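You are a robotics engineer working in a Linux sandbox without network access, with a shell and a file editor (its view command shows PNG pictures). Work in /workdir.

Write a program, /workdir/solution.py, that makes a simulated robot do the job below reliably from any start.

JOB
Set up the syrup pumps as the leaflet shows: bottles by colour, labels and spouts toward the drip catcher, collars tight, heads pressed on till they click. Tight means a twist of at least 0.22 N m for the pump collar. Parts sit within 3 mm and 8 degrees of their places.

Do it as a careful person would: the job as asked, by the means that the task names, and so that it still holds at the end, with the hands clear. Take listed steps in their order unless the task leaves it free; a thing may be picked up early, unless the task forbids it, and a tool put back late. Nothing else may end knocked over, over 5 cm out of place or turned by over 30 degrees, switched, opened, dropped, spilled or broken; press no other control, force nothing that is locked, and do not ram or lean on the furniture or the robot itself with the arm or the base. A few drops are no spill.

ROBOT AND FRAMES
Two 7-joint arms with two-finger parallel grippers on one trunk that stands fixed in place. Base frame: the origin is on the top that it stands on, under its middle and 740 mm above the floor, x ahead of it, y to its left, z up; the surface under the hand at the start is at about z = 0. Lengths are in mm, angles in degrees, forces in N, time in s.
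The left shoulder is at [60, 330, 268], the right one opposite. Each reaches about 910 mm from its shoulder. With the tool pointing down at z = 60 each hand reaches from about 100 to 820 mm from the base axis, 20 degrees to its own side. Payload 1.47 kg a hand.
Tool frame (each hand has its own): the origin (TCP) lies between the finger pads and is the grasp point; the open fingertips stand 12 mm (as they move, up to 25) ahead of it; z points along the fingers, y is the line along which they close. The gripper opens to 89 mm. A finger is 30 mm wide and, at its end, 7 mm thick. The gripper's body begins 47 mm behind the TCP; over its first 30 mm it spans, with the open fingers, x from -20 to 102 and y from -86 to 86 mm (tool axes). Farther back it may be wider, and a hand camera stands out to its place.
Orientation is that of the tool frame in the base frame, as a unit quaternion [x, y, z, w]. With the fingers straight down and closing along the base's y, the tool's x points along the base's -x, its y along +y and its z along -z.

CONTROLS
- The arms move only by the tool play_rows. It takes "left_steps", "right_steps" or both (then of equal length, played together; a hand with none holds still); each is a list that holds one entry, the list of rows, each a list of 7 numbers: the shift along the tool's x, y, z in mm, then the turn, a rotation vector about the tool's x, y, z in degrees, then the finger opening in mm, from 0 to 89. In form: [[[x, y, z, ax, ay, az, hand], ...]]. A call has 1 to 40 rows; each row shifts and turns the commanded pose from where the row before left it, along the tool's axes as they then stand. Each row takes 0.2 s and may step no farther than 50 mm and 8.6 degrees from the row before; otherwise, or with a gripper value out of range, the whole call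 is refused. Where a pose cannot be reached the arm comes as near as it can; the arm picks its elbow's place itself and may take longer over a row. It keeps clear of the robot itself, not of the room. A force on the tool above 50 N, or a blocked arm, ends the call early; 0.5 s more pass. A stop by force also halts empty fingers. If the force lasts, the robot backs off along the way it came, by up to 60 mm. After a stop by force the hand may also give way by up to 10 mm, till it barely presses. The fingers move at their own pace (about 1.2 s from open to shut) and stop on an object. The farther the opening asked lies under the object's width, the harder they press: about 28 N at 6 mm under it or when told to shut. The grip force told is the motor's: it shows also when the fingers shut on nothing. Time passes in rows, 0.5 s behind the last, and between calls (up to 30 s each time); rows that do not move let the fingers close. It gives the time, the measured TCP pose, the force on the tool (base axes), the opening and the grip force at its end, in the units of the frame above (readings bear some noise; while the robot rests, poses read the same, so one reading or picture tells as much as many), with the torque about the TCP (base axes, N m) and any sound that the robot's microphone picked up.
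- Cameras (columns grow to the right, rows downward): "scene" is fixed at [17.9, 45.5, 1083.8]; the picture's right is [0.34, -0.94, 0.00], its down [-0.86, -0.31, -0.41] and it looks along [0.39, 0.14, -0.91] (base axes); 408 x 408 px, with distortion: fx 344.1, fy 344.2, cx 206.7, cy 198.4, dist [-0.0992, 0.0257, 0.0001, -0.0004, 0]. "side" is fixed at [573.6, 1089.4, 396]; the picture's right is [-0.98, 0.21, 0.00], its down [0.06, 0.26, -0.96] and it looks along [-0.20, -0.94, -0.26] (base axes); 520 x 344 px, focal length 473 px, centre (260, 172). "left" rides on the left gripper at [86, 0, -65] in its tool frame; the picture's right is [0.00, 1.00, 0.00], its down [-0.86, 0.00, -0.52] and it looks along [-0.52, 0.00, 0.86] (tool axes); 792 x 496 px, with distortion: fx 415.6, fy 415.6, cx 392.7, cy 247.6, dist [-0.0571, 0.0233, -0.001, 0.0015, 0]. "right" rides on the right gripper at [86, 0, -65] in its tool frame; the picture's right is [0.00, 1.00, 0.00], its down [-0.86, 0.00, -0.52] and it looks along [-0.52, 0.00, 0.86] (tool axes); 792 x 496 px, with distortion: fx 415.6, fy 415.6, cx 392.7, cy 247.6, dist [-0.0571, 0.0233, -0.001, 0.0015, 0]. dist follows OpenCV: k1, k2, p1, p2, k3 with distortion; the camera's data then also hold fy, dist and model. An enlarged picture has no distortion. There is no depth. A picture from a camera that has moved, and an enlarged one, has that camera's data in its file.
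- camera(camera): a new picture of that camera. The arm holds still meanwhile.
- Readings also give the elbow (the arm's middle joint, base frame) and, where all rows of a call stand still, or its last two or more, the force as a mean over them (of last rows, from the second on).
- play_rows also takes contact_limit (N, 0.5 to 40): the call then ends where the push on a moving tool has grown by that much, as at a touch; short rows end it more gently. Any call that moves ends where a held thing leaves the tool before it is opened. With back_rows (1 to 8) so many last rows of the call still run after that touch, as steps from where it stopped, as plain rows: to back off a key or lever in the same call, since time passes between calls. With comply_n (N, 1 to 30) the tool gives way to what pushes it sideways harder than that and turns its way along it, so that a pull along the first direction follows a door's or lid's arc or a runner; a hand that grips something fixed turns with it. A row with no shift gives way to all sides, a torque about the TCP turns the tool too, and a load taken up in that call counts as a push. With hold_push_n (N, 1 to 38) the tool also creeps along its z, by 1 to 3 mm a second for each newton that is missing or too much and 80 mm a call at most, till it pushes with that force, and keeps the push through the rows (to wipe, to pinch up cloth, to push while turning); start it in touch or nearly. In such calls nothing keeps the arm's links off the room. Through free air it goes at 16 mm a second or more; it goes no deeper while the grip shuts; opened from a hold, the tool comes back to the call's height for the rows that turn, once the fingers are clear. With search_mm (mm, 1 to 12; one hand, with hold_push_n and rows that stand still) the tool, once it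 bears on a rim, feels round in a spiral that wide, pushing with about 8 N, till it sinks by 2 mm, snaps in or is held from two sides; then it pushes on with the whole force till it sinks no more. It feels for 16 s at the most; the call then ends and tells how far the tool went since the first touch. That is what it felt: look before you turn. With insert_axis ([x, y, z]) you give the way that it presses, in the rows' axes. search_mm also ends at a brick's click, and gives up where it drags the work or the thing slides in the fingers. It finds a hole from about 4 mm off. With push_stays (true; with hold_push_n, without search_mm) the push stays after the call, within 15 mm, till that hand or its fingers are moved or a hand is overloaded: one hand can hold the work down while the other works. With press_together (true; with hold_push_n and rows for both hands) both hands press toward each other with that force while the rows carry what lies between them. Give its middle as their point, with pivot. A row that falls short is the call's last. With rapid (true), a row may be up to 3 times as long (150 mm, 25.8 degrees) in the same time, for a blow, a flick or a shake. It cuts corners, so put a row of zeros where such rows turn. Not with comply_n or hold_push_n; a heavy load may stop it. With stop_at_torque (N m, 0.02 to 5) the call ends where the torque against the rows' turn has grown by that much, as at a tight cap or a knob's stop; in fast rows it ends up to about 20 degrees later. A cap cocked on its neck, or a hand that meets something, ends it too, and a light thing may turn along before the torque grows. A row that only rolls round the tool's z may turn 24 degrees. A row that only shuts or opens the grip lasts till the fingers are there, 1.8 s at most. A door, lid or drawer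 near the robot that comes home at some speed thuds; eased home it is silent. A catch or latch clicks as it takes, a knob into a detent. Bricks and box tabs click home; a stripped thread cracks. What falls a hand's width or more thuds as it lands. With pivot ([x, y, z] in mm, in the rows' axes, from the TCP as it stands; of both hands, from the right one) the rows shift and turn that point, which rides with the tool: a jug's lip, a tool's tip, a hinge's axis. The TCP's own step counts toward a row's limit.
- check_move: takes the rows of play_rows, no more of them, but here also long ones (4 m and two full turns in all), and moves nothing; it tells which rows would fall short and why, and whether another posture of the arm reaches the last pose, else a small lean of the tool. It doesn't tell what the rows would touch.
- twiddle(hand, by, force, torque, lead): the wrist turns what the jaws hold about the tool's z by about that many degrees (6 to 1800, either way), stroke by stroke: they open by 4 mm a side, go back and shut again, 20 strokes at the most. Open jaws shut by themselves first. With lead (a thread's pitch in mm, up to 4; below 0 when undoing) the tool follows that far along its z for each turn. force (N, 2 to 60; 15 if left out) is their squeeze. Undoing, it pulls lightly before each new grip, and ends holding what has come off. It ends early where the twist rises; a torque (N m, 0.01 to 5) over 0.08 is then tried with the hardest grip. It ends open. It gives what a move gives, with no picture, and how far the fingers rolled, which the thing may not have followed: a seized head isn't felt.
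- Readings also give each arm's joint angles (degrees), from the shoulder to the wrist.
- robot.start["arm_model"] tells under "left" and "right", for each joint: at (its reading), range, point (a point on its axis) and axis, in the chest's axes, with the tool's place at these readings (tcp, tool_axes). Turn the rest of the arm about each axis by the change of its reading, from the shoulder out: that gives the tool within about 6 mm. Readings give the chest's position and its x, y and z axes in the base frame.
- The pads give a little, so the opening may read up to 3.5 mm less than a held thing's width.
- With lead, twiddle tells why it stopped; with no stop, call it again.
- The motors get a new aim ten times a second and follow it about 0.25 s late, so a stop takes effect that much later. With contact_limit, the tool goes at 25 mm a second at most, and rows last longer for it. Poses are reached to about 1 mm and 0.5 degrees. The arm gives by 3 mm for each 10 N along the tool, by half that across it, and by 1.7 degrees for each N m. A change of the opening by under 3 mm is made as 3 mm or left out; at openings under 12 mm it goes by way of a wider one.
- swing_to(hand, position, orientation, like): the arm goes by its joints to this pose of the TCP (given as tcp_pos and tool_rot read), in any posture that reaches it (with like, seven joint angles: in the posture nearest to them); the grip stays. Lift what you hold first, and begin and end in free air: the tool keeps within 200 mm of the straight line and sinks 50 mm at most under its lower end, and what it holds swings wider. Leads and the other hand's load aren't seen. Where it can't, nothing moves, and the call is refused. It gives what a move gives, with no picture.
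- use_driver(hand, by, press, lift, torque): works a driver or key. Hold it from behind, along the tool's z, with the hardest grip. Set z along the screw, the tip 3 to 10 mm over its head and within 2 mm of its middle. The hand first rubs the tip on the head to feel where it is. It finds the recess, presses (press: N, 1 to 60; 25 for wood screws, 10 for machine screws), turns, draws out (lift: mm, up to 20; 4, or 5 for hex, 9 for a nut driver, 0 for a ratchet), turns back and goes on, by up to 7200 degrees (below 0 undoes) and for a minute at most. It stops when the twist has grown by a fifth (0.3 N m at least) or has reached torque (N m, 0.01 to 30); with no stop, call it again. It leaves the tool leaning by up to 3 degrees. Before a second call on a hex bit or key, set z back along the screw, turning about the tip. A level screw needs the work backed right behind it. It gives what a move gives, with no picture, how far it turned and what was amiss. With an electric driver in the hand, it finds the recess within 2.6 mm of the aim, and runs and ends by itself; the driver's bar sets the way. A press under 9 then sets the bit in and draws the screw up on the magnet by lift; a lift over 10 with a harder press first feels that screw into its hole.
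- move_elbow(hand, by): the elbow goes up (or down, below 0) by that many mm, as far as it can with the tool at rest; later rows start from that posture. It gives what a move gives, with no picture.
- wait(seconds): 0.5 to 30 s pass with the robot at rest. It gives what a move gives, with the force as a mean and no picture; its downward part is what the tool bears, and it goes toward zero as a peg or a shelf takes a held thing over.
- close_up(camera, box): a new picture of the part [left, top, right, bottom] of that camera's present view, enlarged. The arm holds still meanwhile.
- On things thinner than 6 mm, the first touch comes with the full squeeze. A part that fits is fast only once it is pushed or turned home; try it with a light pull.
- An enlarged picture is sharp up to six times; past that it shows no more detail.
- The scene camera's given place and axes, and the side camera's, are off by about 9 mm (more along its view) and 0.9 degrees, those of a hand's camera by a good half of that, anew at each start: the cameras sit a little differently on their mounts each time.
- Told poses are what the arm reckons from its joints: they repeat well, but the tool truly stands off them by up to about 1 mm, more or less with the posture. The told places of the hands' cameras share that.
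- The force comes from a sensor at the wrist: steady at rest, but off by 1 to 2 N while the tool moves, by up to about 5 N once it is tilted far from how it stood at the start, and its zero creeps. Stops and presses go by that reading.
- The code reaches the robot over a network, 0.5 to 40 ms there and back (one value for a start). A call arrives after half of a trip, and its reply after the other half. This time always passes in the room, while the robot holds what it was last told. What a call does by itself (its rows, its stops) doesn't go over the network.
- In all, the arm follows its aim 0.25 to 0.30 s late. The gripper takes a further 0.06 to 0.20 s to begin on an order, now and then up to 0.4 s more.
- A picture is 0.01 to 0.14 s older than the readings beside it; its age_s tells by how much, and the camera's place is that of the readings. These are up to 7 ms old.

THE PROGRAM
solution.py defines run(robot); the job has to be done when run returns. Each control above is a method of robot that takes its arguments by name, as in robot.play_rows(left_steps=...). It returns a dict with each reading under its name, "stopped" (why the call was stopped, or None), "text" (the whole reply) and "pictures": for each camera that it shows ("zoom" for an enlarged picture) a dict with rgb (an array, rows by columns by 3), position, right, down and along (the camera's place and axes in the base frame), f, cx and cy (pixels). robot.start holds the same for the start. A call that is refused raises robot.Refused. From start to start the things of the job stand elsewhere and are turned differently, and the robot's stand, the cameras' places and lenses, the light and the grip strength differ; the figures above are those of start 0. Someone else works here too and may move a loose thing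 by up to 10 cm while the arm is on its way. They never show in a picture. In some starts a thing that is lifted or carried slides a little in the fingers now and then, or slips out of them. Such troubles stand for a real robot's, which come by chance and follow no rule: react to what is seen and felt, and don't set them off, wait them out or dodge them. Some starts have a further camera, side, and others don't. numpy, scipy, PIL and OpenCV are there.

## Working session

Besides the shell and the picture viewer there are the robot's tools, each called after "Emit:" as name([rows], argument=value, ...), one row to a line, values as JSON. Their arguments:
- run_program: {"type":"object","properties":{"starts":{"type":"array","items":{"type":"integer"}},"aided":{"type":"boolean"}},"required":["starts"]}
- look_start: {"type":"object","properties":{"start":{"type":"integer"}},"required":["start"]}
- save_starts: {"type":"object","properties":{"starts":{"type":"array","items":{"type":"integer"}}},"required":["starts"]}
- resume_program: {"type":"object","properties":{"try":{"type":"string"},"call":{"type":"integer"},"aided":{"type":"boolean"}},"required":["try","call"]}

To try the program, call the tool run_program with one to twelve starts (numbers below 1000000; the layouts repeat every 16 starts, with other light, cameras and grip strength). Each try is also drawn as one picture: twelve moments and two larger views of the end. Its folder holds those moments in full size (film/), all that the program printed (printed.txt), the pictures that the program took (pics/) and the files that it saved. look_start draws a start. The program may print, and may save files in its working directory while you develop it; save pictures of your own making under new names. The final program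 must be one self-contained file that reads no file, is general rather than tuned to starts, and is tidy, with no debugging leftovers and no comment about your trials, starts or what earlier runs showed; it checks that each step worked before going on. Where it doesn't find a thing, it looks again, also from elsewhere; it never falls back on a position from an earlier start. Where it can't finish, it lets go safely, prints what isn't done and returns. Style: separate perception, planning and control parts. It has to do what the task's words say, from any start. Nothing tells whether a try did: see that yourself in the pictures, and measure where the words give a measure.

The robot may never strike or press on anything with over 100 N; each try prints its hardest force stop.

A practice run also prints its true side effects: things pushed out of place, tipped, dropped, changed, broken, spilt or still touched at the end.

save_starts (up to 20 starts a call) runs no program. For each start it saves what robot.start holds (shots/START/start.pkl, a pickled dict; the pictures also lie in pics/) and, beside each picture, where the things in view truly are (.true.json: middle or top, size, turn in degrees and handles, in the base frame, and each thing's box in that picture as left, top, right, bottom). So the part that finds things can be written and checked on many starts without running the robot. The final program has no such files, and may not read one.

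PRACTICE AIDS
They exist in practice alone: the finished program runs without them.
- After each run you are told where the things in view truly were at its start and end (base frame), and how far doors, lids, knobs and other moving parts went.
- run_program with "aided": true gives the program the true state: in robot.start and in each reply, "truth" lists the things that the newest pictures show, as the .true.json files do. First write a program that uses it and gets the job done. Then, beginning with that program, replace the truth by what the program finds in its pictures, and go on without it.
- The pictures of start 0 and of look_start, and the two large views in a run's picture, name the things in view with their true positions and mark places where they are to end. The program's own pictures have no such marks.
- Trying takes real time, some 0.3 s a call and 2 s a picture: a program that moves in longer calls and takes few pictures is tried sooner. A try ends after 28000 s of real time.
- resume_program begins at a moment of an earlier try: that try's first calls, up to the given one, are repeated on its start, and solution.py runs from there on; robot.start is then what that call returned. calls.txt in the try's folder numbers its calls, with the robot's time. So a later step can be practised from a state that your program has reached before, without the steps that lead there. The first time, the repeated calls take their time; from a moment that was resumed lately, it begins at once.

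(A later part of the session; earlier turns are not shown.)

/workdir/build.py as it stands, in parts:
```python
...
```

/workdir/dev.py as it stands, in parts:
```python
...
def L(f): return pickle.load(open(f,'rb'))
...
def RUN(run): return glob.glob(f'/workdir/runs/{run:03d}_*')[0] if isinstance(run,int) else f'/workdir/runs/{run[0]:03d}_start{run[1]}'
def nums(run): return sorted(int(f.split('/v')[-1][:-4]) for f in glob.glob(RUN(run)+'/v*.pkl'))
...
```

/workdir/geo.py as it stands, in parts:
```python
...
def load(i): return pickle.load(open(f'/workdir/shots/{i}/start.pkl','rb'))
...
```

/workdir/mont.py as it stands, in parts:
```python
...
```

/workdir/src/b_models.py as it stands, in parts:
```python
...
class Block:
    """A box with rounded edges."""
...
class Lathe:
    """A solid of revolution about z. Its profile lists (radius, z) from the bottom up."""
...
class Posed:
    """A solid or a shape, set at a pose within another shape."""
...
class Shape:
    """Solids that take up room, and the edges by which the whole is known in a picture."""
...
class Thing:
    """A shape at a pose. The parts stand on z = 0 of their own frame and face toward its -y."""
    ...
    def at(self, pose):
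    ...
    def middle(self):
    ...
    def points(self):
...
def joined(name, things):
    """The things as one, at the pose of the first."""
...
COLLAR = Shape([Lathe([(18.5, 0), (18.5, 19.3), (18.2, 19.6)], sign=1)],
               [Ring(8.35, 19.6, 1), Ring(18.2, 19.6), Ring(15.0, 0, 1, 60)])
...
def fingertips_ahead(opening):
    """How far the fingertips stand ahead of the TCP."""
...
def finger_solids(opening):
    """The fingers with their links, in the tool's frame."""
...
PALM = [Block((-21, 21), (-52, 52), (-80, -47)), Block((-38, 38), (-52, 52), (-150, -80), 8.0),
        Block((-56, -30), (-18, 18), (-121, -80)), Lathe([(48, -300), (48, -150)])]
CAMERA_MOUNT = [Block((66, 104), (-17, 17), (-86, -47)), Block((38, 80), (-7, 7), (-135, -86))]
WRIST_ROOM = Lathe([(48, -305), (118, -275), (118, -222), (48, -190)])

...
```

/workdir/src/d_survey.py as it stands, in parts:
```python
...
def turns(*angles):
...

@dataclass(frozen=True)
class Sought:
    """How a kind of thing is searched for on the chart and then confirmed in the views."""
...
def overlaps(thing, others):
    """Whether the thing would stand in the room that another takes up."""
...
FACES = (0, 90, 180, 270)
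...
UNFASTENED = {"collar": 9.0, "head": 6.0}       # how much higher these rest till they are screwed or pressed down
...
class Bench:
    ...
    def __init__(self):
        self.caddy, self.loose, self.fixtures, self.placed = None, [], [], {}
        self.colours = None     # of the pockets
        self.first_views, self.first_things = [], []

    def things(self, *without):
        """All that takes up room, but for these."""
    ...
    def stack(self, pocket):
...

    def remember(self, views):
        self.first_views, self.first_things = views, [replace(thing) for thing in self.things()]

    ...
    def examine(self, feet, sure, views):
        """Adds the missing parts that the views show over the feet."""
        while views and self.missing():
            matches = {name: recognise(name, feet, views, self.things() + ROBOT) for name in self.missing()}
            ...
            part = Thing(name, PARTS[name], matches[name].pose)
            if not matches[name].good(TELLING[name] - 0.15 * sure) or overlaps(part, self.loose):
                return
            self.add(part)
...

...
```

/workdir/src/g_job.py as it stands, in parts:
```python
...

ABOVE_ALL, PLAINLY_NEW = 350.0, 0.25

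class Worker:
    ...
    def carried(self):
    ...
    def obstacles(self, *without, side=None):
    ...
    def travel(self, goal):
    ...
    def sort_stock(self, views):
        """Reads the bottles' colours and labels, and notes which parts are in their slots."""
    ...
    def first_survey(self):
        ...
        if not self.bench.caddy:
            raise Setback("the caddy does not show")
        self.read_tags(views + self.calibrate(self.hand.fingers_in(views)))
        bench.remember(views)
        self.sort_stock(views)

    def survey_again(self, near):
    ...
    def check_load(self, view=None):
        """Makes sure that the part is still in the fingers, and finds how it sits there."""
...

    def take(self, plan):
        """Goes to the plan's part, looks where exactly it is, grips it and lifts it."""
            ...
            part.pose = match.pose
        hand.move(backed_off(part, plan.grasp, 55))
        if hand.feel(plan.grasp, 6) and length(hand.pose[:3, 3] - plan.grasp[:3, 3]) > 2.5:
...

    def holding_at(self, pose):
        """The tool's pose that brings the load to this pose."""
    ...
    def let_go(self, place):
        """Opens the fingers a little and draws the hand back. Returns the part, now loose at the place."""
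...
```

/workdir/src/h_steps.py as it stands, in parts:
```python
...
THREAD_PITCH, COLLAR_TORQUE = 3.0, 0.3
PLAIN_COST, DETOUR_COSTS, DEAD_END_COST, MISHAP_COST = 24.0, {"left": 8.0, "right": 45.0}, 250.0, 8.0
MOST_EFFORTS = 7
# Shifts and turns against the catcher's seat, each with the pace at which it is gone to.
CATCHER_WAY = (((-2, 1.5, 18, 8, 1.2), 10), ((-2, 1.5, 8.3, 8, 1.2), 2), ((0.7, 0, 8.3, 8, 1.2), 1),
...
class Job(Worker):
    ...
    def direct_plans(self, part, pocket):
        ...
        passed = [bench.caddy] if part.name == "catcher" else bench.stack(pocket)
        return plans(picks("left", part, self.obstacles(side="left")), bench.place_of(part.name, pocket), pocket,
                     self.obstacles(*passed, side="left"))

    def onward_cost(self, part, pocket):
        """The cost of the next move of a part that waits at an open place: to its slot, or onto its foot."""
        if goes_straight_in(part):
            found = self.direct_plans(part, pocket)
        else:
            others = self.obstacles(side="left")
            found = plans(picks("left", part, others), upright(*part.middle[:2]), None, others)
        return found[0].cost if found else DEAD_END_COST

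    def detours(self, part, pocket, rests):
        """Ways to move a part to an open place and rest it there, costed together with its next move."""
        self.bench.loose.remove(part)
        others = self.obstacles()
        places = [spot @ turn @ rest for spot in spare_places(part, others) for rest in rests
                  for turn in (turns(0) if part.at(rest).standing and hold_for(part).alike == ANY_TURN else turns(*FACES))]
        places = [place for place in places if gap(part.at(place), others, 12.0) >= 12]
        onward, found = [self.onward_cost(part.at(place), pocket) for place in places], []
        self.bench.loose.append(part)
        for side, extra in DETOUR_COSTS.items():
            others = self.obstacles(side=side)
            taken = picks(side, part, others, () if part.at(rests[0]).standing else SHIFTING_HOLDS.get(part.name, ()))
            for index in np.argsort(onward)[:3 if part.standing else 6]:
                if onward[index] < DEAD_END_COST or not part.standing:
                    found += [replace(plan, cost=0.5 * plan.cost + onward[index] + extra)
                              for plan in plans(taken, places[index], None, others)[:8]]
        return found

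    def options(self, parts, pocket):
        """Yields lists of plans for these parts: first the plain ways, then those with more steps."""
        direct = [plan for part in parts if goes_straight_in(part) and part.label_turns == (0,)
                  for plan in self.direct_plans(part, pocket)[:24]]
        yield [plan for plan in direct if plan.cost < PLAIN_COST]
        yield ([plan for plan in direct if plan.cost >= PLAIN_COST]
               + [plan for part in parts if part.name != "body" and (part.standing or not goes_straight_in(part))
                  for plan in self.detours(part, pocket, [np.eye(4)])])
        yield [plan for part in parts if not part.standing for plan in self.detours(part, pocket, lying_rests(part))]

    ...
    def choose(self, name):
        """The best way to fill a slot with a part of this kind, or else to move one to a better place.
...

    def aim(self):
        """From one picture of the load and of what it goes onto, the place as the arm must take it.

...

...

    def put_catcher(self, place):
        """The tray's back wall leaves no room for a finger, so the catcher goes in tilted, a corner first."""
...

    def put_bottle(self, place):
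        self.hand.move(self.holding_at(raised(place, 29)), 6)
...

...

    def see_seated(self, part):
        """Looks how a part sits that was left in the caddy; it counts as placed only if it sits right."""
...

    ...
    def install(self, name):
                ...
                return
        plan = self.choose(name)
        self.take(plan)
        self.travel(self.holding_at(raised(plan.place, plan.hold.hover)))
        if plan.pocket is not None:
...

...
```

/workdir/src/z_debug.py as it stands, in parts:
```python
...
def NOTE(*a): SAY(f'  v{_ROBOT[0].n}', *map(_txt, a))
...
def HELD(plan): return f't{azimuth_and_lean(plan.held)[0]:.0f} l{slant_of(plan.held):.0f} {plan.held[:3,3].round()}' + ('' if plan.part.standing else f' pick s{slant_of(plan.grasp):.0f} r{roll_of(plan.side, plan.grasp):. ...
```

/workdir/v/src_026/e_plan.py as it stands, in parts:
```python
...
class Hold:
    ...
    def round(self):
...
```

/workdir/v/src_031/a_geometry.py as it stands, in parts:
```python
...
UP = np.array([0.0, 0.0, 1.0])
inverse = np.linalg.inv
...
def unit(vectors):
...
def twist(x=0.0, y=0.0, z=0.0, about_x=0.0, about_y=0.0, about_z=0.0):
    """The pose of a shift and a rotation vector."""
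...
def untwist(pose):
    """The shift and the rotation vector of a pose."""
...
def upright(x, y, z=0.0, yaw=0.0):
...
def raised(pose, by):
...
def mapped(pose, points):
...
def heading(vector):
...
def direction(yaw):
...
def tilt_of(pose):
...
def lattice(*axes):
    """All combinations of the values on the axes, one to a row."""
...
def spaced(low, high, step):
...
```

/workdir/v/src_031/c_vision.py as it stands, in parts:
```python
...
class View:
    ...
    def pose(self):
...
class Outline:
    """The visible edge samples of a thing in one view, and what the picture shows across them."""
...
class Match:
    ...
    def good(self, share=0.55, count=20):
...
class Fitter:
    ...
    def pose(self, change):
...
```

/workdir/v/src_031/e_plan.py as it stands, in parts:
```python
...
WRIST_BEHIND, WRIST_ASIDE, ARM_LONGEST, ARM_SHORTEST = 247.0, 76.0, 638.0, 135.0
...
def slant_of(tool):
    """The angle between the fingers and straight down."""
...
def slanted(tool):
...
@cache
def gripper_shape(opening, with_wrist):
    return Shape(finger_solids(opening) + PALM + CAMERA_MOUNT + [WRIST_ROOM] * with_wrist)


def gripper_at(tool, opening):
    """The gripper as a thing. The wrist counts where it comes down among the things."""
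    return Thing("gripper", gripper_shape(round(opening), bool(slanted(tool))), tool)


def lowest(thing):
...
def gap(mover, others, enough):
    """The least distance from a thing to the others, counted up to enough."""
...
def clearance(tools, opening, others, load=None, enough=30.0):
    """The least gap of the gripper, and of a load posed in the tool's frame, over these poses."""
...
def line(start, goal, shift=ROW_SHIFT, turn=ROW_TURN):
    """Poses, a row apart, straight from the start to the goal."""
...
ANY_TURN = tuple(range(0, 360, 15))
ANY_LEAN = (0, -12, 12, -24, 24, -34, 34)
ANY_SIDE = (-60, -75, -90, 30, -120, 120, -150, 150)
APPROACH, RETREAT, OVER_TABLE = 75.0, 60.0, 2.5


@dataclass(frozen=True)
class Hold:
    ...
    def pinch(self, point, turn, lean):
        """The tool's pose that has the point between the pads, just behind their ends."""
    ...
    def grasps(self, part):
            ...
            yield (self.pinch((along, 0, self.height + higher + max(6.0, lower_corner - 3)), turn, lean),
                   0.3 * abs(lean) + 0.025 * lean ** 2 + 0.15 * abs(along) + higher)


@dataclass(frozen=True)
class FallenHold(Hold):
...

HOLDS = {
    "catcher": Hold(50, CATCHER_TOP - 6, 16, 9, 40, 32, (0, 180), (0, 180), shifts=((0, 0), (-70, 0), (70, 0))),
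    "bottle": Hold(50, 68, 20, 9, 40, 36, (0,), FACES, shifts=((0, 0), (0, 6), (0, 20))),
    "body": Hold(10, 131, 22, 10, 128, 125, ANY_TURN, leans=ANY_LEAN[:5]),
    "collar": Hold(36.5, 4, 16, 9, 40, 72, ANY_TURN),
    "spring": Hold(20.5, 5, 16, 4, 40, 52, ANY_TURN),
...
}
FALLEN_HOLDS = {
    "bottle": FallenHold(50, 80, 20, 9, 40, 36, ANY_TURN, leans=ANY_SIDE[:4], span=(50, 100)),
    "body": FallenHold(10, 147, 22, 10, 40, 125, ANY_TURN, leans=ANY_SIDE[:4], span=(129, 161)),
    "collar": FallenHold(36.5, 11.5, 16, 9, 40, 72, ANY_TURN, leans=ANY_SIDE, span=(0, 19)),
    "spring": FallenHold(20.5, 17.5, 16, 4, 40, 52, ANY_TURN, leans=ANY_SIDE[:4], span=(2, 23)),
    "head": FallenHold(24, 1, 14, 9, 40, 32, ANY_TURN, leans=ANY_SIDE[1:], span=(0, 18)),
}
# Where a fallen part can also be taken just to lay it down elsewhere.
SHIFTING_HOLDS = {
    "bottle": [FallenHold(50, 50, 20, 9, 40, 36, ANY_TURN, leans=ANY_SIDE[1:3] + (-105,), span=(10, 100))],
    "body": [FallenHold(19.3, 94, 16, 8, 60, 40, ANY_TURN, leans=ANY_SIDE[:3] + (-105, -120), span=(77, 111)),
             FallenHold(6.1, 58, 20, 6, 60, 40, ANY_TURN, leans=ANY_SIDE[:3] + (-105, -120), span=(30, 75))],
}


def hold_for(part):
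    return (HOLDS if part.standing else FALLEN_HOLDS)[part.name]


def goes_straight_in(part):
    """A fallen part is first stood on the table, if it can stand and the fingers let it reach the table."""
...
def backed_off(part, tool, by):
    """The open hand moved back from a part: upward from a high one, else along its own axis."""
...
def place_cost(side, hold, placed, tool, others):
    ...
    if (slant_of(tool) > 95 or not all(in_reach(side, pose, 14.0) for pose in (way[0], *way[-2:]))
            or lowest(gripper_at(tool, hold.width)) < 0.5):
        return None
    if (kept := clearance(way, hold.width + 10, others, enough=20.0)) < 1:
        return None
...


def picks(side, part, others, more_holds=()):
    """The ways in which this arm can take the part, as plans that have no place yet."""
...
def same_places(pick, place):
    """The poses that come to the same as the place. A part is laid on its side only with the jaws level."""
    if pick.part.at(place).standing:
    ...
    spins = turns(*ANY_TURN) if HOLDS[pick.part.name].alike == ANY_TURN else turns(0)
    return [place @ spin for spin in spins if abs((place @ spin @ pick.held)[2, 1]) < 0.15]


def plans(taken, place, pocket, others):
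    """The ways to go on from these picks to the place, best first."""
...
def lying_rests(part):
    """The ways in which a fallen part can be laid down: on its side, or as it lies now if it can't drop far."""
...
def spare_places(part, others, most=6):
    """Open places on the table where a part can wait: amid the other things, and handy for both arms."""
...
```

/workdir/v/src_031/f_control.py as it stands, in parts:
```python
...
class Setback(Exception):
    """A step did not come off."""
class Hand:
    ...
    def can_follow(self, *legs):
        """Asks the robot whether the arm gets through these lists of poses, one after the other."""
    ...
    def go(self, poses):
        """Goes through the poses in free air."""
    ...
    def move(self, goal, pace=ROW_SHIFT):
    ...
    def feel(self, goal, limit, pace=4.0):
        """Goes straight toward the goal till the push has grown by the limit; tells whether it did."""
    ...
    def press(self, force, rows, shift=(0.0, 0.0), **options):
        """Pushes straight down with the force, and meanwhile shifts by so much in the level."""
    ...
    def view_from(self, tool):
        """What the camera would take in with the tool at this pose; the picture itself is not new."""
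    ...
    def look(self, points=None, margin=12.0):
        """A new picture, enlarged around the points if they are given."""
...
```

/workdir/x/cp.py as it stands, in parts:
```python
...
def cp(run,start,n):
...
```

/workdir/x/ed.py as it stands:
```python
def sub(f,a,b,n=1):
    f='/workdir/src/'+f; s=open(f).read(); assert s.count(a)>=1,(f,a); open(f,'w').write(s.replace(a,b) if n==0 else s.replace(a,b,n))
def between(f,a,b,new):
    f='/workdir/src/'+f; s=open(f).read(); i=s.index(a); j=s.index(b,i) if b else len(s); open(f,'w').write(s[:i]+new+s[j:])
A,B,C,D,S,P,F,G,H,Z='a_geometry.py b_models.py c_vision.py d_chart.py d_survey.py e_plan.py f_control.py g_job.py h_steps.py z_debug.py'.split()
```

```bash
cd /workdir; cat x/p3.py x/p2.py x/q2.py; sed -n 1,200p dev.py | cut -c1-220
```

```text
"offline: plans for fallen parts. p3.py START KIND N"
import sys; sys.path.insert(0,'/workdir'); sys.path.insert(0,'/workdir/x')
import dev
from dev import *
from p2 import bench
NP=[0]
def note(*a):
    if a[0]=='not possible':
        NP[0]+=1
        if len(sys.argv)>4: print(a[2:])
dev.NOTE=note
dev.HELD=lambda p:f'pick s{slant_of(p.grasp):.0f} r{roll_of(p.side,p.grasp):.0f} rel s{slant_of(p.release):.0f} r{roll_of(p.side,p.release):.0f} {p.pocket}'
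class H:
    def can_follow(s,*a): return True
def use(j,side):
    if side!=j.hand.side: j.hand.side=side; j.hand.aim=home(side)
Job.use=use
rng=np.random.default_rng(int(sys.argv[1]))
for name in sys.argv[2].split(','):
  for k in range(int(sys.argv[3])):
    j=object.__new__(Job); b=j.bench=bench(int(sys.argv[1])); j.hand=H(); j.hand.side='left'; j.hand.aim=SURVEYS[0][-1]; j.mishaps=[]; t0=time.time()
    for n,p in SLOTS:
        if n==name: break
        part=[t for t in b.loose if t.name==n and t.colour in('',b.colours[p])][0]; b.loose.remove(part); b.placed[n,p]=part.at(b.place_of(n,p))
    part=[t for t in b.loose if t.name==name][0]; b.loose.remove(part); rs=[a for a in RESTING[name] if a[0]]; rest=resting(part.shape,*rs[k%len(rs)])
    while True:
        u=rng.random(); xy=part.middle[:2]*u+b.caddy.middle[:2]*(1-u)+rng.normal(0,50,2)
        f=part.at(upright(*xy,0,rng.uniform(0,360))@rest)
        if gap(f,b.things()+ROBOT,20)>5: break
    if name=='bottle': f.label_turns=FACES
    b.loose.append(f); out=[]; n0=len(b.placed)
    for _ in range(4):
        try: plan=j.choose(name)
        except Setback: out.append('NONE'); break
        if plan.part is not f: out.append('OTHER'); break
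        out.append(f'{plan.side[0]} c{plan.cost:.0f} pick s{slant_of(plan.grasp):.0f} r{roll_of(plan.side,plan.grasp):.0f} rel s{slant_of(plan.release):.0f} r{roll_of(plan.side,plan.release):.0f} '+(f'slot{plan.pocket}' if plan.pocket is not None else f'tilt{tilt_of(plan.place):.0f}')+' |')
        if plan.pocket is not None: break
        f.pose=plan.place
        if f.standing: break
    print(name,xy.round(),f'tilt{tilt_of(rest):.0f}',*out,f'{time.time()-t0:.0f}s np{NP[0]}',flush=True); NP[0]=0
import sys; sys.path.insert(0,'/workdir')
import dev
from dev import *
SH=dict(caddy=CADDY,catcher=CATCHER,bottle=BOTTLE,body=BODY,collar=COLLAR,spring=SPRING,head=HEAD,rack=RACK,wall=WALL,leaflet=LEAFLET,jar=JAR)
def bench(st):
    B=L(f'v/bench{st}.pkl'); b=Bench()
    b.colours=LEAFLET_COLOURS; b.caddy=Thing('caddy',CADDY,B['caddy']); b.loose=[Thing(n,SH[n],p,c) for n,p,c in B['loose']]; b.fixtures=[Thing(n,SH[n],p) for n,p in B['fix']]
    for t in b.loose:
        tt=sorted([u for u in B['T'] if t.name in u['name']],key=lambda u:length(t.pose[:2,3]-u['centre'][:2]))[0]
        if t.name=='bottle': t.pose=upright(*t.pose[:3,3],tt['yaw'])
    return b
def info(side,t,turn,lean,others,op,up):
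    g=grasp_pose(t,turn,lean); w=[g,raised(g,up)]
    return f'{side[0]} t{turn} l{lean} st {stretch(side,w[0]):.0f}/{stretch(side,w[1]):.0f} roll {roll_of(side,g):.0f} '+' '.join(f'{o.name}{c:.0f}' for o in others if o is not t and (c:=clearance(w,op,[o]))<15)
if __name__=='__main__':
    b=bench(2); c=[t for t in b.loose if t.name=='catcher'][0]; O=b.things(b.caddy)+ROBOT
    print(c.pose[:3,3],b.place_of('catcher',1)[:3,3],yaw_of(b.caddy.pose))
    for side in SIDE_COSTS:
        for turn in (0,180): print(info(side,c,turn,0,O,66,75),'|',info(side,c.at(b.place_of('catcher',1)),turn,0,O,60,60))
    b=bench(6); c=max([t for t in b.loose if t.name=='bottle'],key=lambda t:t.pose[0,3]); O=b.things()+ROBOT; print(c.pose[:3,3],yaw_of(c.pose),c.colour)
    for turn in FACES:
        for lean in (0,12,24,34,-12,-24,-34):
            if stretch('left',grasp_pose(c,turn,lean))<680: print(info('left',c,turn,lean,O,70,75))
from cp import *
for run,st,n,name in ((31,16,280,'body'),(31,22,514,'body'),(31,3,1200,'head'),(31,42,900,'spring'),(31,21,690,'collar')):
    j=cp(run,st,n)
    for p in j.bench.loose:
        if p.name==name:
            print(st,txt(p)); 
            for side in ('left','right'): print('   ',side,blockers(j,p,side))
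    print(st,'missing',j.bench.missing())
"offline helpers: loads the source parts into one namespace"
import glob,pickle,time,sys
def NOTE(*a): print(*[x.round(2) if hasattr(x,'round') else x for x in a])
for f in sorted(glob.glob('/workdir/src/[a-h]_*.py')): exec(compile(open(f).read(),f,'exec'))
from mont import mont
def L(f): return pickle.load(open(f,'rb'))
def draw(view,things,others=(),gamma=.7):
    im=(255*(view.rgb[...,::-1]/255)**gamma).astype(np.uint8).copy()
    for t in things:
        o=Outline(view,t,[x for x in others if x is not t])
        if not len(o): continue
        off,cl=o.nearest_edges(max(1.2,.5*o.scale))
        for u,c in zip(o.pixels,cl): cv2.circle(im,tuple((u*16).astype(int)),16,(0,255,255) if c>CLEAR_EDGE else (255,0,255),-1,cv2.LINE_AA,4)
    return im
def show(m): return f'{m.pose[:3,3].round(2)} yaw {yaw_of(m.pose):.2f} tilt {tilt_of(m.pose):.2f} share {m.share:.2f} n {m.count}'
def V(f,mount=None):
    p=L(f); p['rgb']=cv2.imdecode(p['png'],1)
    v=View(p,mount or Mount(p['mount']),[Thing('fingers',Shape(finger_solids(p['opening'])),p['tool'])]); v.tool=p['tool']; v.hand=p['hand']; return v
def pics(run,nums,cols=2,scale=1.,gamma=.8):
    d=RUN(run); ims=[]
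    for n in nums:
        im=(255*(V(f'{d}/v{n:03d}.pkl').rgb[...,::-1]/255)**gamma).astype(np.uint8).copy(); cv2.putText(im,str(n),(5,28),0,1,(0,255,255),2); ims.append(im)
    mont(ims,'/workdir/v/m.png',cols,scale)

def RUN(run): return glob.glob(f'/workdir/runs/{run:03d}_*')[0] if isinstance(run,int) else f'/workdir/runs/{run[0]:03d}_start{run[1]}'
def nums(run): return sorted(int(f.split('/v')[-1][:-4]) for f in glob.glob(RUN(run)+'/v*.pkl'))
np.set_printoptions(precision=1,suppress=True,linewidth=200)
def load(st,r=None):
    r=r or (19 if st in (0,2,9,13) else 20)
    run=(r,st); ns=nums(run); d=RUN(run)
    txt=[l for l in open(d+'/log.txt') if 'calibrated' in l][0]; err=np.array(txt.split('[')[1].split(']')[0].split(),float)
    m=Mount(err); return [V(f'{d}/v{n:03d}.pkl',m) for n in ns],L(d+'/truth.pkl')
```

```bash
cd /workdir; cp -r src v/src_pre32; cat > x/e32.py <<'EOF'
from ed import *
sub(B,'''WRIST_ROOM = Lathe([(48, -305), (118, -275), (118, -222), (48, -190)])''','''WRIST_ROOM = Block((-45, 121), (-121, 121), (-45, 45), 30.0)       # x points to the side that lies uppermost''')
sub(P,'''@cache
def gripper_shape(opening, with_wrist):
    return Shape(finger_solids(opening) + PALM + CAMERA_MOUNT + [WRIST_ROOM] * with_wrist)
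''','''@cache
def gripper_shape(opening, upward):
    wrist = [] if upward is None else [Posed(WRIST_ROOM, twist(z=-WRIST_BEHIND, about_z=upward))]
    return Shape(finger_solids(opening) + PALM + CAMERA_MOUNT + wrist)
''')
sub(P,'''    return Thing("gripper", gripper_shape(round(opening), bool(slanted(tool))), tool)
''','''    upward = 15 * round(heading(tool[2, :3]) / 15) if slanted(tool) else None
    return Thing("gripper", gripper_shape(round(opening), upward), tool)
''')
between(P,'''@dataclass(frozen=True)
class FallenHold''','HOLDS = {','''    def off_the_table(self, tool):
        """The pose drawn up between the jaws, so far that the fingertips keep off the table, open and shut."""
        tips = np.vstack([lattice((-15, 15), (-opening / 2 - 7, opening / 2 + 7), [fingertips_ahead(opening)])
                          for opening in (self.width, self.width + self.spare)])
        way = UP - tool[:3, 1] * tool[2, 1]
        return twist(*way / way[2] * max(OVER_TABLE - mapped(tool, tips)[:, 2].min(), 0)) @ tool


@dataclass(frozen=True)
class FallenHold(Hold):
    """How a fallen part is taken: so slantwise that the wrist can turn it over. The turns count from level jaws."""
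    span: tuple = (0, 0)    # of the heights on the part at which the pads may bear; they aim at the height

    def grasps(self, part):
        down, axis = -part.pose[2, :3], np.outer(spaced(*self.span, 1.0), UP)
        rolls = ([(heading(down) + half + turn, abs(turn)) for half in (0, 180) for turn in self.turns]
                 if abs(down[2]) < 0.9 else [(turn, 0) for turn in ANY_TURN])
        for lean, (turn, askew), aside, higher in itertools.product(self.leans, rolls, (0, -4, 4), spaced(-7, 7, 3.5)):
            tool = part.pose @ self.pinch(aside * direction(turn) + UP * (self.height + higher), turn, lean)
            if slant_of(tool) < 66:
                held = inverse(part.pose) @ self.off_the_table(tool)
                on_pads = mapped(inverse(held), axis) - UP * (fingertips_ahead(self.width) - 15)
                if (borne := np.count_nonzero((abs(on_pads) < 13).all(1))) >= 6:
                    yield held, 0.5 * max(14 - borne, 0) + 0.3 * (abs(aside) + abs(higher) + askew)


@dataclass(frozen=True)
class EndsHold(Hold):
    """How a short part that lies on its side is taken by its two ends."""

    def grasps(self, part):
        if abs(part.pose[2, 2]) < 0.3:
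            for turn, lean in itertools.product(self.turns, self.leans):
                tool = self.pinch(mapped(part.pose, UP * self.height), heading(part.pose[:3, 2]) + turn, lean)
                yield inverse(part.pose) @ self.off_the_table(tool), 12 + 0.2 * abs(lean)


''')
sub(P,'''0.15 * abs(along) + higher)


    def off''','''0.15 * abs(along) + higher)

    def off''')
between(P,'FALLEN_HOLDS = {','def hold_for','''FALLEN_HOLDS = {
    "bottle": FallenHold(50, 80, 20, 9, 40, 36, ANY_TURN, (0,), ANY_SIDE[:4], span=(50, 100)),
    "body": FallenHold(10, 147, 14, 10, 40, 125, ANY_TURN, ANY_ROLL, ANY_SIDE[:4], span=(129, 161)),
    "collar": FallenHold(36.5, 11.5, 14, 9, 40, 72, ANY_TURN, ANY_ROLL[:3], ANY_SIDE, span=(0, 19)),
    "spring": FallenHold(20.5, 17.5, 14, 4, 40, 52, ANY_TURN, ANY_ROLL[:3], ANY_SIDE[:4], span=(2, 23)),
    "head": FallenHold(24, 1, 14, 9, 40, 32, ANY_TURN, ANY_ROLL[:3], ANY_SIDE[1:], span=(0, 18)),
}
# Where a fallen part can also be taken just to lay it down elsewhere.
SHIFTING_HOLDS = {
    "bottle": [FallenHold(50, 50, 20, 9, 40, 36, ANY_TURN, (0,), FROM_ABOVE, span=(10, 100))],
    "body": [FallenHold(19.3, 94, 12, 8, 60, 40, ANY_TURN, ANY_ROLL, FROM_ABOVE, span=(77, 111)),
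             FallenHold(6.1, 58, 14, 6, 60, 40, ANY_TURN, ANY_ROLL, FROM_ABOVE, span=(30, 75))],
    "collar": [EndsHold(19.6, 9.8, 14, 8, 40, 40, ANY_TURN, (90, 270))],
    "spring": [EndsHold(24, 12.5, 14, 3, 40, 40, ANY_TURN, (90, 270))],
    "head": [EndsHold(27.5, 13.7, 16, 8, 40, 40, ANY_TURN, (90, 270))],
}


''')
sub(P,'''ANY_SIDE = (-60, -75, -90, 30, -120, 120, -150, 150)
''','''ANY_SIDE = (-60, -75, -90, 30, -120, 120, -150, 150)
FROM_ABOVE = (-60, -75, -90, -105, -120)
ANY_ROLL = (0, -18, 18, -35, 35)
''')
sub(P,'''            or lowest(gripper_at(tool, hold.width)) < 0.5):
        return None
    if (kept := clearance(way, hold.width + 10''','''            or lowest(gripper_at(tool, hold.width)) < (0.5 if placed.standing else -3)):
        return None
    if (kept := clearance(way, hold.width + 10''')
sub(P,'''    """The poses that come to the same as the place. A part is laid on its side only with the jaws level."""''','''    """The poses that come to the same as the place. A part is laid on its side only with the jaws about level."""''')
sub(P,'''if abs((place @ spin @ pick.held)[2, 1]) < 0.15]''','''
            if abs((place @ spin @ pick.held)[2, 1]) < (0.15 if len(spins) > 1 else 0.35)]''')
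sub(P,'for spin in spins \n','for spin in spins\n')
sub(G,'ABOVE_ALL, PLAINLY_NEW = 350.0, 0.25','ABOVE_ALL, PLAINLY_NEW = 350.0, 0.38')
# take: flipped collar
between(G,'    def take(self, plan):','        hand.move(backed_off(part, plan.grasp, 55))','''    def approach(self, plan):
        """Goes to the plan's part and looks where exactly it is. Tells whether the plan still fits it."""
        self.plan, part, hold = plan, plan.part, plan.hold
        self.hand.asked = hold.width + hold.spare
        self.travel(backed_off(part, plan.grasp, APPROACH))
        if not self.hand.mount.known:
            return True
        spread = (4.2, 4.2, 0, 0, 0, 0 if part.standing and hold.alike == ANY_TURN else 4)
        view = self.hand.look(part.points, 10)
        match = self.sight(part, spread, view)
        if part.name == "collar" and match.share < 0.85:
            overturned = self.sight(part.at(part.pose @ twist(z=COLLAR.height, about_x=180)), spread, view, [part])
            if overturned.good(max(match.share + 0.1, 0.7)):
                part.pose = overturned.pose
                return False
        if not match.good(0.5):
            raise Setback(f"the {part.name} is not where it was")
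        part.pose = match.pose
        return True

    def take(self):
        """Grips the plan's part and lifts it."""
        hand, plan, part, hold = self.hand, self.plan, self.plan.part, self.plan.hold
''')
sub(H,'''        plan = self.choose(name)
        self.take(plan)
''','''        if not self.approach(plan := self.choose(name)):
            return
        self.take()
''')
# detours
between(H,'    def onward_cost','    def options','''    def onward_cost(self, part, pocket):
        """The cost of the next move of a part that waits at an open place: to its slot, or onto its foot or side."""
        others = self.obstacles(side="left")
        if tilt_of(part.pose) > 135:
            costs = [pick.cost + TURNOVER_COST for pick in picks("left", part, others) if slanted(pick.grasp)]
        elif goes_straight_in(part):
            costs = [plan.cost for plan in self.direct_plans(part, pocket)]
        else:
            costs = [plan.cost for plan in plans(picks("left", part, others), upright(*part.middle[:2]), None, others)]
        return min(costs, default=DEAD_END_COST)

    def open_places(self, part, pocket, rest):
        """The best open places at which the part can rest in this way, each with the cost of going on from there."""
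        self.bench.loose.remove(part)
        others, rested = self.obstacles(), part.at(rest)
        round_foot = abs(rest[2, 2]) > 0.97 and HOLDS[part.name].alike == ANY_TURN
        places = [spot @ turn @ rest for spot in spare_places(rested, others)
                  for turn in (turns(0) if round_foot else turns(*FACES))]
        costed = [(self.onward_cost(part.at(place), pocket), place) for place in places
                  if gap(part.at(place), others, 12.0) >= 12]
        self.bench.loose.append(part)
        return sorted(costed, key=lambda pair: pair[0])[:3 if part.standing else 6]

    def detours(self, part, pocket, rests):
        """Ways to move a part to an open place and rest it there, costed together with its next move."""
        places = [pair for rest in rests for pair in self.open_places(part, pocket, rest)]
        found = []
        for side, extra in DETOUR_COSTS.items():
            others = self.obstacles(side=side)
            taken = picks(side, part, others, () if part.at(rests[0]).standing else SHIFTING_HOLDS.get(part.name, ()))
            found += [replace(plan, cost=0.5 * plan.cost + onward + extra)
                      for onward, place in places if onward < DEAD_END_COST or not part.standing
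                      for plan in plans(taken, place, None, others)[:8]]
        return found

''')
sub(H,'''PLAIN_COST, DETOUR_COSTS, DEAD_END_COST, MISHAP_COST = 24.0, {"left": 8.0, "right": 45.0}, 250.0, 8.0
''','''PLAIN_COST, MISHAP_COST, TURNOVER_COST, DEAD_END_COST = 24.0, 8.0, 120.0, 250.0
DETOUR_COSTS = {"left": 8.0, "right": 45.0}
''')
sub(H,'''                    return plan
        raise Setback(f"no {name} is to be seen within reach")''','''                    return plan
        bench.doubt([part for part in parts if not part.standing])
        raise Setback(f"no {name} is to be seen within reach")''')
sub(S,'''        self.first_views, self.first_things = [], []
''','''        self.first_views, self.first_things = [], []
        self.doubted = []       # finds that the next search passes over
''')
sub(S,'''    def remember(self, views):''','''    def doubt(self, parts):
        self.loose, self.doubted = [part for part in self.loose if part not in parts], parts

    def remember(self, views):''')
sub(S,'overlaps(part, self.loose):','overlaps(part, self.loose + self.doubted):')
sub(G,'''            raise Setback("the caddy does not show")
        self.sort_stock(views)

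    def sight''','''            raise Setback("the caddy does not show")
        bench.doubt([])
        self.sort_stock(views)

    def sight''')
# aim and put
between(H,'    def aim(self):','    def put_catcher','''    def step_aside(self, station):
        """Moves a load that is held from the side to where the camera sees most of the station beyond it."""
        hand, back = self.hand, -unit(self.hand.aim[:3, 2] * (1, 1, 0))
        ways = [line(hand.aim, twist(*by * back + aside * np.cross(UP, back) + 12 * UP) @ hand.aim, 15)
                for by, aside in lattice((0, 40, 80, 120, 160), (0, -45, 45, -90, 90))]

        def worth(way):
            outline = Outline(hand.view_from(way[-1]), station, [self.load.at(way[-1] @ self.load.pose)])
            return len(outline) * outline.scale ** 2

        for way in sorted(ways, key=worth, reverse=True):
            if clearance(way, hand.opening, self.obstacles(), self.load) > 3 and hand.can_follow(way):
                hand.go(way)
                return

    def aim(self):
        """From one picture of the load and of what it goes onto, the place as the arm must take it.

        All that lies under the place is found as a whole; then, if it shows well, the part that takes the load.
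        """
        plan, bench, start = self.plan, self.bench, self.hand.aim
        if plan.part.name in ("catcher", "bottle"):
            under, mate = [bench.caddy, *bench.placed.values()], bench.caddy
            spot, margin = mapped(plan.place, self.load.shape.points * (1, 1, 0)), 60
        else:
            under, mate = bench.stack(plan.pocket), bench.stack(plan.pocket)[:2][-1]
            spot, margin = np.vstack([part.points[part.points[:, 2] > 100] for part in under]), 12
        whole = joined("station", under)
        if not plan.part.standing:
            self.step_aside(whole)
        self.check_load(view := self.hand.look(np.vstack([self.carried.points, spot]), margin))
        if not (match := self.sight(whole, (3, 3, 0, 0, 0, 1.5), view, under)).good(0.4):
            raise Setback("the caddy is not where it was")
        change = match.pose @ inverse(whole.pose)
        if (match := self.sight(mate.at(change @ mate.pose), (1, 1, 0, 0, 0, 0), view, [mate])).good(0.65, 35):
            change = match.pose @ inverse(mate.pose)
        if not plan.part.standing:
            self.hand.move(start, 15)
        return change @ plan.place

    def lower(self, place):
        """Lowers the load onto the place till it touches; returns how far above it that was."""
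        self.hand.feel(self.holding_at(raised(place, -2.5)), 4 if self.load.name == "bottle" else 3, 3.0)
        NOTE("lowered", untwist(inverse(place) @ self.carried.pose), self.hand.force)
        return self.carried.pose[2, 3] - place[2, 3]

''')
between(H,'    def put_bottle','    def see_seated','''    def put_on(self, place):
        """Lowers the load to where it rests; if it bears on a rim, feels round. Tells whether it got there."""
        free, may_stay = ENTRIES[self.load.name]
        self.hand.move(self.holding_at(raised(place, free)), 6)
        if (above := self.lower(place)) > may_stay:
            self.hand.press(8, 12, search_mm=3)
            NOTE("searched", untwist(inverse(place) @ self.carried.pose), self.hand.force, self.hand.reply["text"][:300])
            above = self.lower(place)
        return above <= may_stay

    def put_head(self, place):
        """The head goes over the stem with some friction."""
        self.put_on(place)
        self.hand.press(13, 10)
        NOTE("pressed", untwist(inverse(place) @ self.carried.pose), self.hand.force)
        return self.carried.pose[2, 3] < place[2, 3] + 5

    def put_in(self):
        """Puts the load into the slot under it and lets go. Returns the part."""
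        name = self.load.name
        put = {"catcher": self.put_catcher, "head": self.put_head}.get(name, self.put_on)
        for _ in range(3):
            place = self.aim()
            if put(rest := raised(place, UNFASTENED.get(name, 0.0))):
                return self.let_go(rest)
            self.hand.move(self.holding_at(raised(place, self.plan.hold.hover)), 10)
        raise Setback(f"the {name} does not go in")

''')
sub(H,'''# Shifts and turns against''','''# The height above where a part comes to rest at which it is still free, and that at which it may be let go.
ENTRIES = {"bottle": (29, 4), "body": (118, 3), "collar": (59, 6.5), "spring": (49, 4), "head": (18, 10.5)}
# Shifts and turns against''')
EOF
cd x && python3 e32.py && cd .. && python3 build.py dev && cd x && OMP_NUM_THREADS=1 timeout 550 python3 q2.py
```

```text
2736 lines
16 <body [417. -94.   3.] 52 tilt 85 ax 52>
    left {(147, 'self'): 22, (147, ('leaflet',)): 149, (147, 'OK'): 39, (147, 'reach'): 37, (94, ('leaflet',)): 55, (94, 'self'): 47, (58, ('leaflet',)): 41, (58, 'self'): 23}
    right {(147, 'self'): 23, (147, 'reach'): 88, (147, ('leaflet',)): 76, (147, 'OK'): 36, (147, ('leaflet', 'wall')): 24, (94, ('leaflet',)): 55, (94, 'self'): 47, (58, ('leaflet',)): 41, (58, 'self'): 23}
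16 missing []
22 <body [604. 284.   3.] 63 tilt 85 ax 63>
    left {(147, 'self'): 17, (147, ('rack',)): 32, (147, 'reach'): 123, (147, 'OK'): 72, (94, ('rack',)): 43, (94, 'self'): 40, (94, 'OK'): 6, (94, 'reach'): 12, (58, ('rack',)): 42, (58, 'self'): 22}
    right {(147, 'reach'): 244, (94, 'reach'): 101, (58, 'reach'): 64}
22 missing []
3 <head [425. -20.  25.] -129 tilt 180 ax -120>
    left {(1, 'low'): 165, (1, 'reach'): 211, (1, ('bottle', 'bottle', 'body', 'collar', 'spring', 'head', 'head')): 1, (1, ('bottle', 'bottle', 'body', 'body', 'collar', 'spring', 'head', 'head')): 4, (1, ('bottle', 'bottle', 'body', 'body', 'collar', 'spring', 'head', 'head', 'leaflet')): 2, (1, ('bottle', 'bottle', 'body', 'collar', 'spring', 'head', 'head', 'leaflet')): 1, (1, 'self'): 62, (1, ('bottle', 'bottle', 'body', 'body', 'collar', 'spring', 'spring', 'head', 'head', 'leaflet')): 1, (1, ('bottle', 'body', 'collar', 'spring', 'head', 'leaflet')): 9, (1, ('leaflet', 'wall')): 15, (1, ('leaflet',)): 119, (1, 'OK'): 208, (1, ('bottle', 'body')): 8, (1, ('caddy', 'bottle', 'body', 'collar', 'spring')): 19, (1, ('caddy', 'bottle', 'bottle', 'body', 'collar', 'spring', 'head')): 6, (1, ('caddy', 'bottle', 'bottle', 'body', 'body', 'collar', 'spring', 'head')): 3, (1, ('caddy', 'bottle', 'bottle', 'bottle', 'body', 'body', 'collar', 'collar', 'collar', 'spring', 'spring', 'head', 'head')): 4, (1, ('caddy', 'bottle', 'bottle', 'bottle', 'body', 'body', 'collar', 'collar', 'collar', 'spring', 'spring', 'spring', 'head', 'head')): 2, (1, ('caddy', 'bottle', 'bottle', 'body', 'body', 'collar', 'collar', 'collar', 'spring', 'spring', 'head', 'head')): 1, (1, ('caddy', 'bottle', 'bottle', 'bottle', 'body', 'body', 'body', 'collar', 'collar', 'collar', 'spring', 'spring', 'head', 'head')):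 7, (1, ('bottle', 'bottle', 'bottle', 'body', 'body', 'body', 'collar', 'collar', 'collar', 'spring', 'spring', 'head', 'head')): 1, (1, ('bottle', 'bottle', 'bottle', 'body', 'body', 'collar', 'collar', 'spring', 'spring', 'head', 'head')): 7, (1, ('caddy', 'bottle', 'bottle', 'bottle', 'body', 'body', 'collar', 'collar', 'spring', 'spring', 'head', 'head')): 2, (1, ('caddy', 'bottle', 'body')): 4, (1, ('caddy', 'bottle', 'body', 'spring')): 3, (1, ('caddy', 'bottle', 'body', 'collar')): 5, (1, ('caddy', 'bottle', 'body', 'collar', 'spring', 'head')): 7, (1, ('bottle',)): 8, (1, ('body',)): 4, (1, ('body', 'spring')): 1, (1, ('bottle', 'body', 'spring')): 2, (1, ('bottle', 'body', 'collar', 'spring')): 9, (1, ('body', 'collar', 'spring')): 3, (1, ('body', 'collar')): 4, (1, ('collar',)): 1, (1, ('head',)): 3}
    right {(1, 'low'): 170, (1, 'reach'): 201, (1, ('leaflet', 'wall')): 64, (1, 'self'): 66, (1, ('leaflet',)): 127, (1, 'OK'): 191, (1, ('bottle', 'body')): 8, (1, ('caddy', 'bottle', 'body', 'collar', 'spring')): 19, (1, ('caddy', 'bottle', 'bottle', 'body', 'collar', 'spring', 'head')): 6, (1, ('caddy', 'bottle', 'bottle', 'body', 'body', 'collar', 'spring', 'head')): 3, (1, ('caddy', 'bottle', 'bottle', 'body', 'body', 'collar', 'collar', 'collar', 'spring', 'spring', 'head', 'head')): 1, (1, ('caddy', 'bottle', 'bottle', 'bottle', 'body', 'body', 'collar', 'collar', 'collar', 'spring', 'spring', 'head', 'head')): 1, (1, ('caddy', 'bottle', 'bottle', 'bottle', 'body', 'body', 'collar', 'collar', 'collar', 'spring', 'spring', 'spring', 'head', 'head')): 1, (1, ('caddy', 'bottle', 'body')): 4, (1, ('caddy', 'bottle', 'body', 'spring')): 3, (1, ('caddy', 'bottle', 'body', 'collar')): 5, (1, ('caddy', 'bottle', 'body', 'collar', 'spring', 'head')): 7, (1, ('bottle',)):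 8, (1, ('body',)): 4, (1, ('body', 'spring')): 1, (1, ('bottle', 'body', 'spring')): 2, (1, ('bottle', 'body', 'collar', 'spring')): 9, (1, ('body', 'collar', 'spring')): 3, (1, ('body', 'collar')): 4, (1, ('collar',)): 1, (1, ('head',)): 3}
3 missing []
42 <spring [475.  99.  35.] 152>
    left {(5, ('bottle', 'body', 'collar')): 99, (5, ('bottle', 'bottle', 'body', 'collar')): 14, (5, ('bottle', 'bottle', 'body', 'body', 'collar', 'collar', 'spring')): 20, (5, 'reach'): 8, (5, ('bottle', 'body', 'collar', 'collar')): 1, (5, ('bottle', 'body', 'collar', 'rack')): 8, (5, ('bottle', 'bottle', 'body', 'collar', 'collar')): 8, (5, ('bottle', 'collar')): 8, (5, ('bottle', 'bottle', 'body', 'body', 'collar', 'collar')): 2}
    right {(5, ('bottle', 'body', 'collar')): 87, (5, ('bottle', 'bottle', 'body', 'collar')): 12, (5, ('bottle', 'bottle', 'body', 'body', 'collar', 'collar', 'spring')): 24, (5, 'reach'): 25, (5, ('bottle', 'body', 'collar', 'collar')): 1, (5, ('bottle', 'bottle', 'body', 'collar', 'collar')): 7, (5, ('bottle', 'body', 'collar', 'rack')): 2, (5, ('bottle', 'collar')): 8, (5, ('bottle', 'bottle', 'body', 'body', 'collar', 'collar')): 2}
42 missing []
21 <collar [ 300. -178.   20.] 141 tilt 180 ax -156>
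    left {(11.5, 'low'): 130, (11.5, 'reach'): 385, (11.5, ('arm',)): 180, (11.5, ('mast', 'arm')): 10, (11.5, ('mast',)): 15, (11.5, 'OK'): 345, (11.5, ('head',)): 35, (11.5, ('bottle', 'body')): 30, (11.5, ('leaflet',)): 20, (11.5, ('leaflet', 'wall')): 10, (11.5, ('wall',)): 40}
    right {(11.5, 'low'): 180, (11.5, 'reach'): 360, (11.5, ('wall',)): 220, (11.5, ('mast',)): 15, (11.5, 'OK'): 325, (11.5, ('head',)): 50, (11.5, ('bottle', 'body')): 30, (11.5, ('leaflet', 'wall')): 20}
21 missing []
```

```bash
cd /workdir; grep -E "DROPPED|SETBACK|examined|stock" runs/031_start42/log.txt | cut -c1-260 | tail -22; cd x; cat > q5.py <<'EOF'
from cp import *
n=max(k for k in nums((31,42)) if k<905)
j=cp(31,42,900)
T={}
for k in nums((31,42)):
    if 850<k<905:
        for t in L(f'{RUN((31,42))}/v{k:03d}.pkl')['truth']:
            if 'spring' in t['name']: T[t['name'],tuple(np.round(t['centre']))]=t
for t in T.values(): print(t['name'],t['centre'],t['tilt'],mapped(inverse(j.bench.caddy.pose),t['centre']))
EOF
OMP_NUM_THREADS=1 python3 q5.py
```

```text
  v509 DROPPED spring 1 [245.36  36.91  82.32]
  v509 SETBACK injected drop
  v567 examined [250.58  32.38   0.  ] True 3 ((spring [[233.37  19.61   0.  ] yaw -37.84 tilt 0.0 share 0.86 n 207]) (head [[273.24  26.37   0.  ] yaw -142.22 tilt 0.0 share 0.84 n 436]))
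  v567 examined [321.75 206.06 158.6 ] False 3 ((spring [[314.49 190.27 154.41] yaw -96.48 tilt 90.0 share 0.46 n 158]))
  v567 examined [463.96 112.92 158.6 ] False 3 ((spring [[453.71 128.53 154.05] yaw -61.67 tilt 90.0 share 0.53 n 166]))
  v576 examined [303.94 178.87  29.3 ] False 3 ((spring [[295.92 130.04  37.81] yaw -32.84 tilt 90.0 share 0.52 n 207]))
  v585 examined [375.04 132.3   29.3 ] False 3 ((spring [[356.94 127.41  32.56] yaw -124.33 tilt 90.0 share 0.52 n 126]))
  v594 examined [446.15  85.73  29.3 ] False 3 ((spring [[471.09  90.93  34.93] yaw 151.58 tilt 0.0 share 0.85 n 62]))
  v594 stock (<head [  32. -207.    0.] 178> <head [ 155. -118.    0.] 56> <spring [ 81. 100.   0.] -0> <head [273.  26.   0.] -142> <spring [471.  91.  35.] 152>) (<leaflet [548.  -3.  -0.] -135> <wall [548.  -3.  -0.] -135> <jar [974. 287.   0.] 0> <rack [63
  v619 SETBACK no spring is to be seen within reach
  v668 stock (<head [  31. -207.    0.] 178> <head [ 155. -118.    0.] 55> <head [272.  26.   0.] -142> <spring [472.  93.  35.] 152>) (<leaflet [548.  -3.  -0.] -135> <wall [548.  -3.  -0.] -135> <jar [974. 287.   0.] 0> <rack [633. 259.   0.] 34>)
  v668 SETBACK no spring is to be seen within reach
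  v717 stock (<head [  32. -207.    0.] 178> <head [ 155. -118.    0.] 55> <head [272.  26.   0.] -142> <spring [472.  95.  35.] 152>) (<leaflet [548.  -3.  -0.] -135> <wall [548.  -3.  -0.] -135> <jar [974. 287.   0.] 0> <rack [1025.  522.    0.] -1>)
  v717 SETBACK no spring is to be seen within reach
  v766 stock (<head [  31. -207.    0.] 177> <head [ 155. -118.    0.] 56> <head [273.  26.   0.] -142> <spring [473.  96.  35.] 152>) (<leaflet [548.  -3.  -0.] -135> <wall [548.  -3.  -0.] -135> <jar [974. 287.   0.] 0> <rack [632. 259.   0.] 34>)
  v766 SETBACK no spring is to be seen within reach
  v815 stock (<head [  32. -207.    0.] 178> <head [ 154. -118.    0.] 56> <head [273.  26.   0.] -142> <spring [475.  98.  35.] 152>) (<leaflet [548.  -3.  -0.] -135> <wall [548.  -3.  -0.] -135> <jar [974. 287.   0.] 0> <rack [1025.  523.    0.] -1>)
  v815 SETBACK no spring is to be seen within reach
  v864 stock (<head [  32. -207.    0.] 178> <head [ 155. -118.    0.] 56> <head [273.  26.   0.] -142> <spring [476. 100.  35.] 152>) (<leaflet [548.  -3.  -0.] -135> <wall [548.  -3.  -0.] -135> <jar [974. 287.   0.] 0> <rack [632. 259.  -0.] 34>)
  v864 SETBACK no spring is to be seen within reach
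  v913 stock (<head [  31. -207.    0.] 178> <head [ 154. -118.    0.] 56> <head [273.  26.   0.] -142> <spring [475.  99.  35.] 152>) (<leaflet [548.  -3.  -0.] -135> <wall [548.  -3.  -0.] -135> <jar [974. 287.   0.] 0> <rack [632. 259.   0.] 34>)
  v913 SETBACK no spring is to be seen within reach
pump spring [323.0, 206.0, 157.0] 0 [-83.83  32.93 157.  ]
pump spring [234.0, 19.0, 12.0] 0 [ -55.59 -172.23   12.  ]
pump spring [396.0, 158.0, 157.0] 0 [  3.54  32.87 157.  ]
```

```bash
cd /workdir/x; python3 - <<'EOF'
from ed import *
sub(H,'bench.doubt([part for part in parts if not part.standing])','bench.doubt(parts)')
EOF
cat q3.py; cat > q6.py <<'EOF'
"choose on the no-plan cases"
from cp import *
dev.NOTE=lambda *a:None
for run,st,n,name in [c for c in ((31,16,280,'body'),(31,22,514,'body'),(31,3,1200,'head'),(31,21,690,'collar')) if str(c[1]) in sys.argv[1:]]:
    j=cp(run,st,n); j.bench.doubted=[]; t0=time.time(); out=[]
    for _ in range(4):
        try: plan=j.choose(name)
        except Setback: out.append('NONE'); break
        out.append(f'{plan.side[0]} c{plan.cost:.0f} h{plan.hold.height} {dev.HELD(plan)} '+(f'slot{plan.pocket}' if plan.pocket is not None else f'tilt{tilt_of(plan.place):.0f}')+f' {time.time()-t0:.0f}s\n')
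        if plan.pocket is not None: break
        plan.part.pose=plan.place
    print(st,*out,flush=True)
EOF
export OMP_NUM_THREADS=1; timeout 560 python3 q6.py 16 3 & timeout 560 python3 q6.py 22 21; wait
```

```text
from cp import *
for run,st,n,name in ((31,21,690,'collar'),(31,3,1200,'head')):
    j=cp(run,st,n); part=[p for p in j.bench.loose if p.name==name][0]
    j.bench.loose.remove(part); O=j.obstacles(); spots=spare_places(part,O); print([s[:2,3] for s in spots],[tilt_of(r) for r in lying_rests(part)])
    for side in ('left','right'):
        O=j.obstacles(side=side); T=picks(side,part,O)
        print(side,len(T),collections.Counter((round(slant_of(p.grasp))) for p in T))
        for rest in lying_rests(part):
            print('  ',round(tilt_of(rest)),[len(plans(T,s@t@rest,None,O)) for s in spots[:2] for t in turns(*FACES)], 'same',sum(len(same_places(p,spots[0]@rest)) for p in T))
16 l c42 h147 t145 l90 [-18.  13. 154.] pick s35 r266 rel s90 r299 [371. 242.  27.] slot2 7s

22 l c15 h147 t162 l60 [-17.   6. 156.] pick s30 r217 rel s60 r279 [463. 234.  27.] slot2 9s

21 l c54 h11.5 t180 l120 [11.  0. -8.] pick s60 r220 rel s30 r225 [135. 125.  18.] tilt90 190s
 l c16 h11.5 t-0 l60 [12.  0. 27.] pick s30 r110 rel s60 r94 [ 225. -200.    0.] tilt0 222s
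 l c2 h4 t105 l0 [ 0. -0. 27.] slot2 226s
```

```bash
cd /workdir/x; pgrep -fa q6.py; cat > q7.py <<'EOF'
from cp import *
dev.NOTE=lambda *a:None
j=cp(31,3,1200); j.bench.doubted=[]; part=[p for p in j.bench.loose if p.name=='head'][0]
t0=time.time(); O=j.obstacles(side='left'); T=picks('left',part,O,SHIFTING_HOLDS['head']); print(len(T),time.time()-t0,flush=True)
for rest in lying_rests(part):
    t0=time.time(); P=j.open_places(part,2,rest); print(round(tilt_of(rest)),[round(c) for c,_ in P],time.time()-t0,flush=True)
    t0=time.time(); print('  plans',len(plans(T,P[0][1],None,O)),time.time()-t0,flush=True)
EOF
OMP_NUM_THREADS=1 timeout 570 python3 q7.py
```

```text
208 9.99112057685852
79 [9, 9, 9, 9, 9, 9] 98.29331159591675
  plans 0 0.02399277687072754
79 [9, 9, 9, 9, 9, 9] 99.31799650192261
  plans 0 0.037357330322265625
180 [125, 125, 125, 125, 125, 126] 141.15395712852478
  plans 19 1.3002138137817383
```

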